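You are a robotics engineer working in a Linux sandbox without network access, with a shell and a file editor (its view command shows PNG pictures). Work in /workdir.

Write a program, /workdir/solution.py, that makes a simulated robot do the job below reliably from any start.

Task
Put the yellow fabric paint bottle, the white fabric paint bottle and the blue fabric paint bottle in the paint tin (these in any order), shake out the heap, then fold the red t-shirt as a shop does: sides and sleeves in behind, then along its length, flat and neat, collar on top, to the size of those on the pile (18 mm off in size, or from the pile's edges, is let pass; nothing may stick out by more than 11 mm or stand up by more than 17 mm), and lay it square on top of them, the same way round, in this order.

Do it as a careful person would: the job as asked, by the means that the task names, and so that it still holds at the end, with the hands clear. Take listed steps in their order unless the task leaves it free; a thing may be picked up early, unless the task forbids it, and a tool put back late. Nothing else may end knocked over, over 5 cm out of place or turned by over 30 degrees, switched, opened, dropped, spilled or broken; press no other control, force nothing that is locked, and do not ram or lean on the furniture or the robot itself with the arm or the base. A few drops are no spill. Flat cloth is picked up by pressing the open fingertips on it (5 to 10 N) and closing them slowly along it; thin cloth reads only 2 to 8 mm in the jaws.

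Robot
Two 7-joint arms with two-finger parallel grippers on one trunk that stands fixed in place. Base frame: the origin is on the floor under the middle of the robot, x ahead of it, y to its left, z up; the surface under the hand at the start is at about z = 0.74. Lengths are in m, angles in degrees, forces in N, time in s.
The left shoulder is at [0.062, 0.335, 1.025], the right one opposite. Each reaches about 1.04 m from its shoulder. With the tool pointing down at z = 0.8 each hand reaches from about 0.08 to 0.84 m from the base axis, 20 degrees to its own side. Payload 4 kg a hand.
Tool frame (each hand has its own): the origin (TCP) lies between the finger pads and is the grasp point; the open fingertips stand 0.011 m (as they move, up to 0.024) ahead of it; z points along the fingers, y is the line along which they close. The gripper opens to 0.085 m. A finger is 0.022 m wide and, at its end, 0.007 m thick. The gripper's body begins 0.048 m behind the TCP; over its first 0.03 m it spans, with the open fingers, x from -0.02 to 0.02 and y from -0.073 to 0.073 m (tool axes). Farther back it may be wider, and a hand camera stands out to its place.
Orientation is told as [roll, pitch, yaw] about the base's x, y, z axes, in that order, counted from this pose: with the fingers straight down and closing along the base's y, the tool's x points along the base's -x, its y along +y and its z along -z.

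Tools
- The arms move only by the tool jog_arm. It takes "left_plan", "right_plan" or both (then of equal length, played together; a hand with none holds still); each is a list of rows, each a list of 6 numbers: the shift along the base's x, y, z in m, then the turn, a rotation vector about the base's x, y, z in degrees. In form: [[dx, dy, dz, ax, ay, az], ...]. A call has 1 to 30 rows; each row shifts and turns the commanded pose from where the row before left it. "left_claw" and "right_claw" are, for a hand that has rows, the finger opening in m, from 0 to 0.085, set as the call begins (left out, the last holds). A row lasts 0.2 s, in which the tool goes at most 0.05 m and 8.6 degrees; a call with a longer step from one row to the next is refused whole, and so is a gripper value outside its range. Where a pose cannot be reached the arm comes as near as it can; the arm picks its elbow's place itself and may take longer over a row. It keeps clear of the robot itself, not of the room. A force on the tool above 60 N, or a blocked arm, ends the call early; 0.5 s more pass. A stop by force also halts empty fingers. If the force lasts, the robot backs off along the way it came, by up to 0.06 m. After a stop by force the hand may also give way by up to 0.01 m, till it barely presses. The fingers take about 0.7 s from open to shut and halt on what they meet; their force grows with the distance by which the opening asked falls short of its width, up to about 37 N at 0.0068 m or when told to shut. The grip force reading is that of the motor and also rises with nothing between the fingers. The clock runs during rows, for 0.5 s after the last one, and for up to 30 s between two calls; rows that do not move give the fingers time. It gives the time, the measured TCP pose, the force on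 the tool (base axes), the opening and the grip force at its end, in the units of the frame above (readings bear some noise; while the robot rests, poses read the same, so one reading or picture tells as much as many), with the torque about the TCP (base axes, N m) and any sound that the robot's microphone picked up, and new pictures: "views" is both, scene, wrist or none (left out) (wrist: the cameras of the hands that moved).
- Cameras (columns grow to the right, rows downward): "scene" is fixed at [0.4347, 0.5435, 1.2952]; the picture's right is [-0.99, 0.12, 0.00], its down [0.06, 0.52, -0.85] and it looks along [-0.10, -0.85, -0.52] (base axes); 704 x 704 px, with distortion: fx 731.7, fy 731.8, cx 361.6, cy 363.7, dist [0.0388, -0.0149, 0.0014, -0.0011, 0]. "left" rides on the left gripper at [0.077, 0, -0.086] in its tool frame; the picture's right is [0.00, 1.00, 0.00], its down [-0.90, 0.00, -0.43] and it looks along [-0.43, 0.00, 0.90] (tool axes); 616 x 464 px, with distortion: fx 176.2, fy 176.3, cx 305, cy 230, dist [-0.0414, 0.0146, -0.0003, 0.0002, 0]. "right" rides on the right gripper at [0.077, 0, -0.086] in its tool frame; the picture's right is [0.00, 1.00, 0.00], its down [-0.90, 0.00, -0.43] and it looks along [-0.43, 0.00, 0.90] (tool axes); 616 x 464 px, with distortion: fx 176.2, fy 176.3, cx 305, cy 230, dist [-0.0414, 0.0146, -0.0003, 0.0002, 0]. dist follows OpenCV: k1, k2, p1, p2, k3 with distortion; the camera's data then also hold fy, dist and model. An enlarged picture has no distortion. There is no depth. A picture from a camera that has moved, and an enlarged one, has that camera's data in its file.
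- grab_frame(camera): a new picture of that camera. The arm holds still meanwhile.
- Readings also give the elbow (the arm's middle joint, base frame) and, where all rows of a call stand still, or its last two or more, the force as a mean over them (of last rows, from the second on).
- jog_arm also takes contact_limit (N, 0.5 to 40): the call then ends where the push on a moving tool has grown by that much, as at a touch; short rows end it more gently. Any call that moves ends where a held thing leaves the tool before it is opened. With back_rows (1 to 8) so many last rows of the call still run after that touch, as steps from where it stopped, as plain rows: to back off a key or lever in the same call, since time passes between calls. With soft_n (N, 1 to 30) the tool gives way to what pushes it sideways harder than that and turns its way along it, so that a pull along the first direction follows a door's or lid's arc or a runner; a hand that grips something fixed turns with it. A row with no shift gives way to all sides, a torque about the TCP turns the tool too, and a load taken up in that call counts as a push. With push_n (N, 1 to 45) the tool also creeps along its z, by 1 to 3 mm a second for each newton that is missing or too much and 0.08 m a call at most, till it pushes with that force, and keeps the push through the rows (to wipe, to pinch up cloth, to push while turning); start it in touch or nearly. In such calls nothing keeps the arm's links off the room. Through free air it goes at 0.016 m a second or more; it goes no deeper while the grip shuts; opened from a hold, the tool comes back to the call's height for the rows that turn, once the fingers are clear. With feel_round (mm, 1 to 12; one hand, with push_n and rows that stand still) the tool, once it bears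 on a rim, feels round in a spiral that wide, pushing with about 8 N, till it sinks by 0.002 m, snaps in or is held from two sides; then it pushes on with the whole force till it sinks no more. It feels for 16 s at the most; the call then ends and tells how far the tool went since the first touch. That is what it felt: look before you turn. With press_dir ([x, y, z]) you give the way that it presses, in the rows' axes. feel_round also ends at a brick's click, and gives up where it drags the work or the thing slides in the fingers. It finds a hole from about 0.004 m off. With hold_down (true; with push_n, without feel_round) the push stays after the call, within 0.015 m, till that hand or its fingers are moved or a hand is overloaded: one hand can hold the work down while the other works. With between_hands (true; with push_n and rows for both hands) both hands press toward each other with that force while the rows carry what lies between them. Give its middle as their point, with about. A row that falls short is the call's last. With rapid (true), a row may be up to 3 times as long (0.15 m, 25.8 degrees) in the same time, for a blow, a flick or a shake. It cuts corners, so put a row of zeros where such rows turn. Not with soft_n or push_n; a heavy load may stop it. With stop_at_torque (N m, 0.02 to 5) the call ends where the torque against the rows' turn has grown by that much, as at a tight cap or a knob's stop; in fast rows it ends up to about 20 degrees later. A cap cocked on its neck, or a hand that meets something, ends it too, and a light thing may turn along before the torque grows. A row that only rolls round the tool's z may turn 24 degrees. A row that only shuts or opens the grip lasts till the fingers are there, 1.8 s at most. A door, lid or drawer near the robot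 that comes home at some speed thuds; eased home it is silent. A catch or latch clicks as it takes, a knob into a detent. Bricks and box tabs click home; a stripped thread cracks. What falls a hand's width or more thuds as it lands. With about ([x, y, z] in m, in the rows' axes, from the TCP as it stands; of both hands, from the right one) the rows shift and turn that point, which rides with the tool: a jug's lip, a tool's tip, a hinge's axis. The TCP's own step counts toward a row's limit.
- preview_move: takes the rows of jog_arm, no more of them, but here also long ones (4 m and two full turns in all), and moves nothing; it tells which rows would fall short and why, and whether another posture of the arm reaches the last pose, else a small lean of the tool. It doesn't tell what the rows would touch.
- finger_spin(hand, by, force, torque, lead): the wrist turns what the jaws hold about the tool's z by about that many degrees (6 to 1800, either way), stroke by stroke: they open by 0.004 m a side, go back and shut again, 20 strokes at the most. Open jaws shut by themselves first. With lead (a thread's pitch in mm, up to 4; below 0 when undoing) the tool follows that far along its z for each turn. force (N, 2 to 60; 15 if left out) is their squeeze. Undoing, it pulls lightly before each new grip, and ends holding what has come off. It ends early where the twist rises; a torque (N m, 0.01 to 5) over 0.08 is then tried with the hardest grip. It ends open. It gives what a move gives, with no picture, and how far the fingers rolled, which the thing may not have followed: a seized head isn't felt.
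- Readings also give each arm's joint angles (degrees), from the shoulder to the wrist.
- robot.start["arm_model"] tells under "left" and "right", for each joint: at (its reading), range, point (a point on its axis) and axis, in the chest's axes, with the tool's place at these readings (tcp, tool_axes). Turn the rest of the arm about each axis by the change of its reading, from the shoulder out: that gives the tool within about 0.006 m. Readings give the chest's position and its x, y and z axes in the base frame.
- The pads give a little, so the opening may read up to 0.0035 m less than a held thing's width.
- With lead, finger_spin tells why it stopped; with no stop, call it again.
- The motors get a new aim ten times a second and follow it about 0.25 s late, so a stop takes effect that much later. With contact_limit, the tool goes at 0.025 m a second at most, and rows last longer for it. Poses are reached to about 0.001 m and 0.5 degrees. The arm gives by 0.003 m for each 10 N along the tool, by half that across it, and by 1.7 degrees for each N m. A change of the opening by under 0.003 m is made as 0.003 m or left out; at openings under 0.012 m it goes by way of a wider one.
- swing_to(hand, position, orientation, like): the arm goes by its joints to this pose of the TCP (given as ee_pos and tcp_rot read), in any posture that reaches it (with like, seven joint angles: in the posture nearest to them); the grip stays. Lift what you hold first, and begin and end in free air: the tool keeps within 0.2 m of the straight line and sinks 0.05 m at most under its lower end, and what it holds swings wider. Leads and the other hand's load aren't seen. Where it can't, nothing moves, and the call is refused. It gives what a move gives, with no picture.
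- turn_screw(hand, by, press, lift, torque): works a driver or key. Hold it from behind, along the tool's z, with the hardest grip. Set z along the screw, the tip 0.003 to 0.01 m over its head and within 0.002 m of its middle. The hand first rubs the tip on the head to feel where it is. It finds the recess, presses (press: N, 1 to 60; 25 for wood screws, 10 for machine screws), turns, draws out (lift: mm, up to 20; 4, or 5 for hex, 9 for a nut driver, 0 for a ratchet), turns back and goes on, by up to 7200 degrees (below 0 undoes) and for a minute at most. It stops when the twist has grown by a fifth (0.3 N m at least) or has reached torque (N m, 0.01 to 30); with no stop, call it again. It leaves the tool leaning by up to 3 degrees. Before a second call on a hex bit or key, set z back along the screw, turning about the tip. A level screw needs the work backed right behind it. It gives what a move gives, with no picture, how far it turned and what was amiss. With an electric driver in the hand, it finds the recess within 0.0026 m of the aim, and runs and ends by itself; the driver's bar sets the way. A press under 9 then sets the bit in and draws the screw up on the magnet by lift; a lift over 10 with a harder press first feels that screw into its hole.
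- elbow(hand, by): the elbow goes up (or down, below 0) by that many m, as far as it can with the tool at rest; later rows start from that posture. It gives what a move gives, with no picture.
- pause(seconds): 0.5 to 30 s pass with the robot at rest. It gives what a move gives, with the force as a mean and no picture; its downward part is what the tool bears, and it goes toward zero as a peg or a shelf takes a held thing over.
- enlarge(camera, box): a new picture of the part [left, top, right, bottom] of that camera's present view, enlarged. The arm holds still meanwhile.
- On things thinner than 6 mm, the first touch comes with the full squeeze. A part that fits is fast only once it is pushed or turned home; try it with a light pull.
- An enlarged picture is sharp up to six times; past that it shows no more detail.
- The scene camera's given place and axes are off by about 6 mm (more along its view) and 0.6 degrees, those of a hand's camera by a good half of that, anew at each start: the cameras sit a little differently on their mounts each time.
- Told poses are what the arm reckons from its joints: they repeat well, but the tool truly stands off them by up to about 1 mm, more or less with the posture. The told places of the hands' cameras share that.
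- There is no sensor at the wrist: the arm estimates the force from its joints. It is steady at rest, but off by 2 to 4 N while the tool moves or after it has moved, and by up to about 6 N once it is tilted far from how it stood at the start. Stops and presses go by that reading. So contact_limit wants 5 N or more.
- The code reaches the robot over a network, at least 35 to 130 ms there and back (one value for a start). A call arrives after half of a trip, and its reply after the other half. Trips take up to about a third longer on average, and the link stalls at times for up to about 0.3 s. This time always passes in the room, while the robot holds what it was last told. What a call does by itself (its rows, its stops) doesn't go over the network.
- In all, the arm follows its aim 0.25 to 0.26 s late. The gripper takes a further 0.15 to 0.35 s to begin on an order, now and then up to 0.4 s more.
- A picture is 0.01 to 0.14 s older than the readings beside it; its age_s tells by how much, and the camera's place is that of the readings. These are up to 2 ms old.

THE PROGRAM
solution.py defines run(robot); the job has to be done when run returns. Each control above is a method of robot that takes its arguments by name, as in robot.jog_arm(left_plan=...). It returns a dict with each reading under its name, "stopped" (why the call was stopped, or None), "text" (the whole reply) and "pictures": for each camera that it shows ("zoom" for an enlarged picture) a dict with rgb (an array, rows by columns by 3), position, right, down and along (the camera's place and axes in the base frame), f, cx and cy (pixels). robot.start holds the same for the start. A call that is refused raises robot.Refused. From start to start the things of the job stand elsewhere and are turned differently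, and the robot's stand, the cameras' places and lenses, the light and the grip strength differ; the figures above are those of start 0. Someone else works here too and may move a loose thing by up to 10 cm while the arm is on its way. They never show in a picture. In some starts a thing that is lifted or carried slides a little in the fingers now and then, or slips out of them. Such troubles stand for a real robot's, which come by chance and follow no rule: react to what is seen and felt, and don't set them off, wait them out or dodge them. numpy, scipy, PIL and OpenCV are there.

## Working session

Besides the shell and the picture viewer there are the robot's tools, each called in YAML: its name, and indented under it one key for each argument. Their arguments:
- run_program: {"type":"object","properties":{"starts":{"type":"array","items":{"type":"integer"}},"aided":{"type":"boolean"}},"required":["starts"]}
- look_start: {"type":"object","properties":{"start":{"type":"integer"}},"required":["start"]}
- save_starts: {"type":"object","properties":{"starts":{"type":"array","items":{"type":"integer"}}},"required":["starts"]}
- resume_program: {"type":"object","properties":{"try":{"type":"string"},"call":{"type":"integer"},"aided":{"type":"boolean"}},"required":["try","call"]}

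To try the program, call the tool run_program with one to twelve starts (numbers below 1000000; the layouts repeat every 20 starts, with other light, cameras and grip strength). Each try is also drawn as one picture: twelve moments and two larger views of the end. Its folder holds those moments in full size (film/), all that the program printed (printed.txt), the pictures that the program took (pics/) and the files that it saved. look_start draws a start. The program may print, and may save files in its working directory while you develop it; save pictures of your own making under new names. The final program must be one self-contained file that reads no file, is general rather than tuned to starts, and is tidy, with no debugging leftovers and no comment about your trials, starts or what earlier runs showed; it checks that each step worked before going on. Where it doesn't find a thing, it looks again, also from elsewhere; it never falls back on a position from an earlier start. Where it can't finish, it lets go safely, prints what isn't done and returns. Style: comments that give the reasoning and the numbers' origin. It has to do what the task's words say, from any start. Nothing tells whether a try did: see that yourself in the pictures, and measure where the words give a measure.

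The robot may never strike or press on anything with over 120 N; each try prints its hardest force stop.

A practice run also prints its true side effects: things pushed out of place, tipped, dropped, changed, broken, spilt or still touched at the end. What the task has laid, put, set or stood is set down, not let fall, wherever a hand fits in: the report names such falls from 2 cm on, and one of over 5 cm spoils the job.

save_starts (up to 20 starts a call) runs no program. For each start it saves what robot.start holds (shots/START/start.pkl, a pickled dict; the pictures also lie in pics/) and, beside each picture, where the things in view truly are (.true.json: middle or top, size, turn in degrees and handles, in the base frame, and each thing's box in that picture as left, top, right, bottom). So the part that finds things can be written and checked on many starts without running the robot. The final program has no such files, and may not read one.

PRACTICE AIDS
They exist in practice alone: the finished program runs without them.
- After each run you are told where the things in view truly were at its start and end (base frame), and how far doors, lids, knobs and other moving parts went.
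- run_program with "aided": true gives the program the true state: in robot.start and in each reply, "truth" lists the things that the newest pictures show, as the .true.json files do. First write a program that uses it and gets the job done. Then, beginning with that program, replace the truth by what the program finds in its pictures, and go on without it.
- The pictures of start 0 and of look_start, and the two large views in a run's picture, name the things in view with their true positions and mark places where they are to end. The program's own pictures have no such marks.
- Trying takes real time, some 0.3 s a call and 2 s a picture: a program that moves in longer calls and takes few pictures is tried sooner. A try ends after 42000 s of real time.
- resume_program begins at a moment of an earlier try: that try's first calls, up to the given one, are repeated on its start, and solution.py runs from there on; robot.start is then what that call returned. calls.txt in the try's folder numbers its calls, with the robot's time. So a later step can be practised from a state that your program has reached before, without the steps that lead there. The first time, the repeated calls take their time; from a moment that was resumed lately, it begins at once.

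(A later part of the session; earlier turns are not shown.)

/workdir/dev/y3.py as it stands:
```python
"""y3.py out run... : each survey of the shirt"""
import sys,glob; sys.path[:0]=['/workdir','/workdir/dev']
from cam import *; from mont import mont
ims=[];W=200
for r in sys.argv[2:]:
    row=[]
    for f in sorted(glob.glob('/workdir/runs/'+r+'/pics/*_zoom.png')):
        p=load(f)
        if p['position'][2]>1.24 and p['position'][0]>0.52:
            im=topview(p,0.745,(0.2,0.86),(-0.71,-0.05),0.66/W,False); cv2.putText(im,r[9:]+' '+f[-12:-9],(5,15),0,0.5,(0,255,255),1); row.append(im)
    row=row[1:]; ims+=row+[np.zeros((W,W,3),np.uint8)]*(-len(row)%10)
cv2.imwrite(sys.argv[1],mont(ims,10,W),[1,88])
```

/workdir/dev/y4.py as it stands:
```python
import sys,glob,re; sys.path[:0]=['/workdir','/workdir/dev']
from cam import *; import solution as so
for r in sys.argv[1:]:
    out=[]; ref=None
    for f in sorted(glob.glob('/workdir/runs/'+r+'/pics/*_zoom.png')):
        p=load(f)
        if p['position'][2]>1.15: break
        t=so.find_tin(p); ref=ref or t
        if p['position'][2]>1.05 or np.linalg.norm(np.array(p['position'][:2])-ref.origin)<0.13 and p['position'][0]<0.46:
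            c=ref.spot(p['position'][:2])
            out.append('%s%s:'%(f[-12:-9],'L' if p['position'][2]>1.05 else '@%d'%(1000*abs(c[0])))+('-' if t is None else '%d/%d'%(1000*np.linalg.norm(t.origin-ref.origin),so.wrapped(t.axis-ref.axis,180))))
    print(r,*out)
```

```bash
cd /workdir; cmp solution.py dev/final_020.py && echo same; for d in runs/021_*; do echo "== $d: [$(cat $d/printed.txt)]"; done
python3 dev/y7.py v/a.jpg 021_start126 021_start133 021_start135 021_start138; python3 dev/y3.py v/c.jpg 021_start126 021_start133 021_start135 021_start138; python3 dev/y4.py 021_start126 021_start133 021_start135 021_start138 | cut -c1-200
```

```text
same
== runs/021_start126: []
== runs/021_start133: []
== runs/021_start135: []
== runs/021_start138: []
021_start126 looks 5 size [0.243 0.222] stick 0.002 turn 0.2 edges [ 0.005  0.002 -0.008  0.003] up p99/p99.8 [6. 7.] sure 0.96
    home [0.242 0.221] stick 0.003 red-green in tray [-0.007  0.001] tray moved [ 0.003 -0.   ] -0.5
021_start133 looks 5 size [0.24  0.217] stick 0.006 turn 1.9 edges [-0.008 -0.002 -0.     0.004] up p99/p99.8 [ 9. 46.] sure 0.94
    home [0.237 0.215] stick 0.006 red-green in tray [0.004 0.002] tray moved [-0.    -0.002] -1.1
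021_start135 looks 5 size [0.244 0.212] stick 0.003 turn 0.2 edges [ 0.001 -0.006 -0.003  0.001] up p99/p99.8 [8. 9.] sure 0.97
    home [0.242 0.21 ] stick 0.003 red-green in tray [-0.004  0.003] tray moved [-0.002  0.01 ] 0.4
021_start138 looks 8 size [0.242 0.207] stick 0.004 turn -5.8 edges [-0.001  0.009  0.009 -0.011] up p99/p99.8 [ 8. 10.] sure 0.85
    home [0.242 0.206] stick 0.005 red-green in tray [ 0.001 -0.003] tray moved [0.001 0.004] -0.6
021_start126 006L:0/0 018@13:5/0 029L:0/0 031L:0/0 043@13:5/0 053L:0/0 056L:0/0 068@13:5/0 079L:0/0
021_start133 006L:0/0 021L:0/0 033@13:- 043L:0/0 045L:0/0 058@12:- 068L:0/0 071L:0/0 083@13:- 093L:0/0
021_start135 006L:0/0 018@14:3/0 029L:0/0 031L:0/0 043@13:2/0 054L:0/0 056L:0/0 069@14:2/0 079L:0/0
021_start138 006L:0/0 018@13:4/0 029L:0/0 031L:0/0 043@13:3/0 053L:0/0 056L:0/0 068@13:4/0 079L:0/0
```

View /workdir/v/a.jpg

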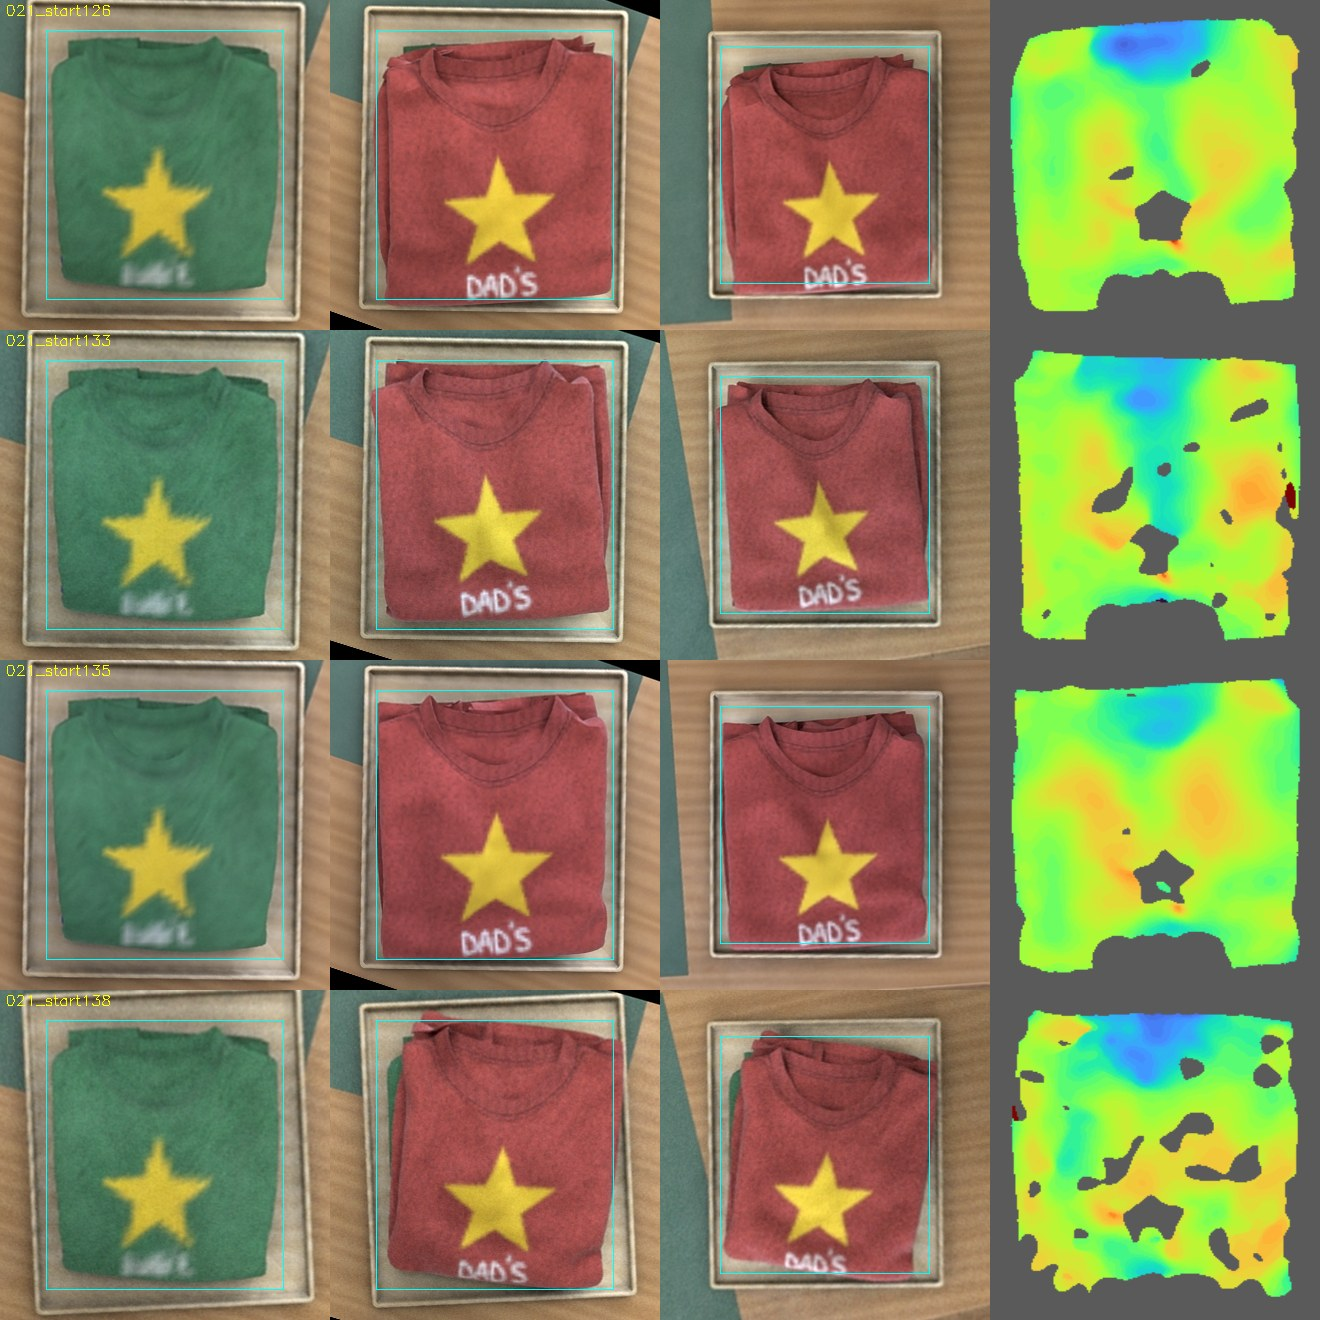

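View /workdir/v/c.jpg

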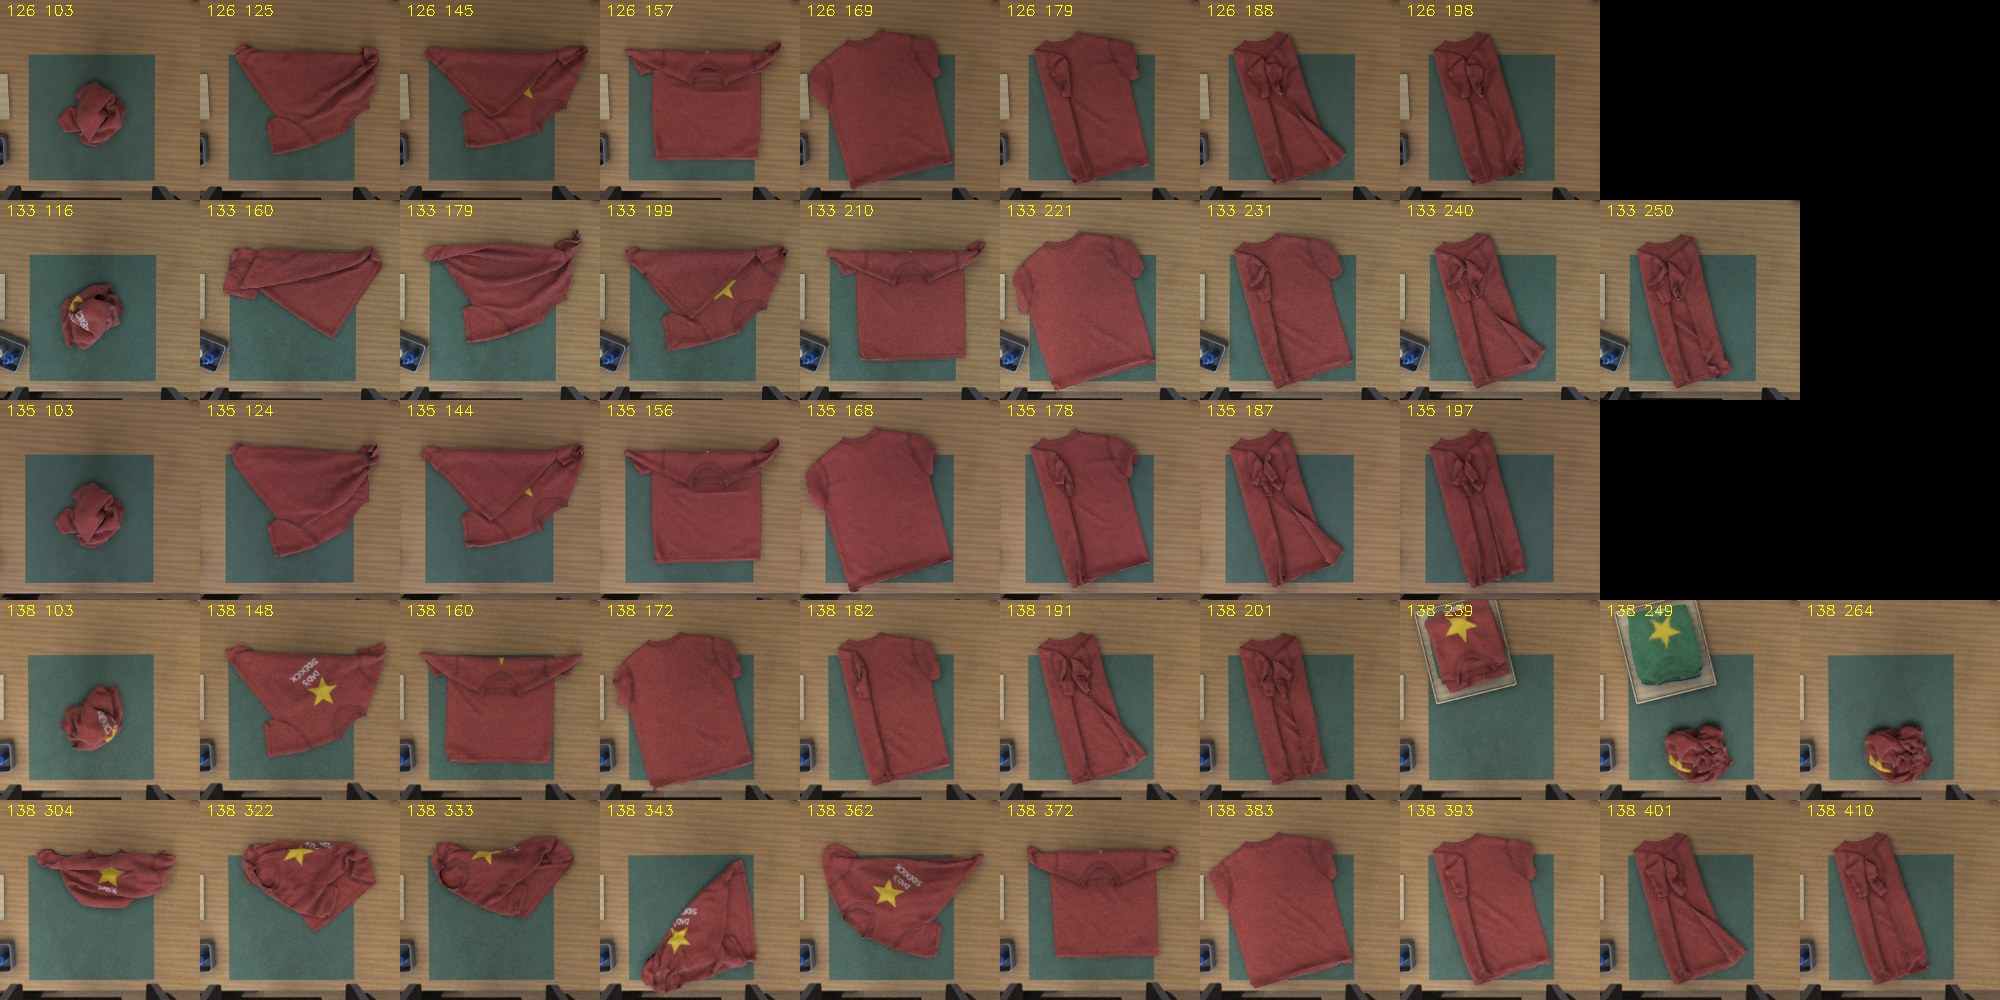

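```bash
cd /workdir && cmp solution.py dev/final_020.py && echo "identical to the file that ran" && python3 -c "import ast;ast.parse(open('solution.py').read());print('parses')" && wc -l solution.py && echo "--- imports" && grep -nE "^\s*(import|from) " solution.py && echo "--- file access / truth / debug" && (grep -nE "\bopen\(|pickle|imread|imwrite|np\.(load|save)|truth|\.save\(|TODO|DEBUG" solution.py || echo none) && echo "--- mentions of trials" && (grep -niE "#.*(trial|start [0-9]+|earlier run|run 0[0-9]+)" solution.py || echo none)
```

```text
identical to the file that ran
parses
1519 solution.py
--- imports
12:from contextlib import suppress
14:import cv2
15:import numpy as np
16:from scipy.ndimage import map_coordinates
17:from scipy.optimize import least_squares
18:from scipy.spatial.transform import Rotation, Slerp
--- file access / truth / debug
none
--- mentions of trials
none
```

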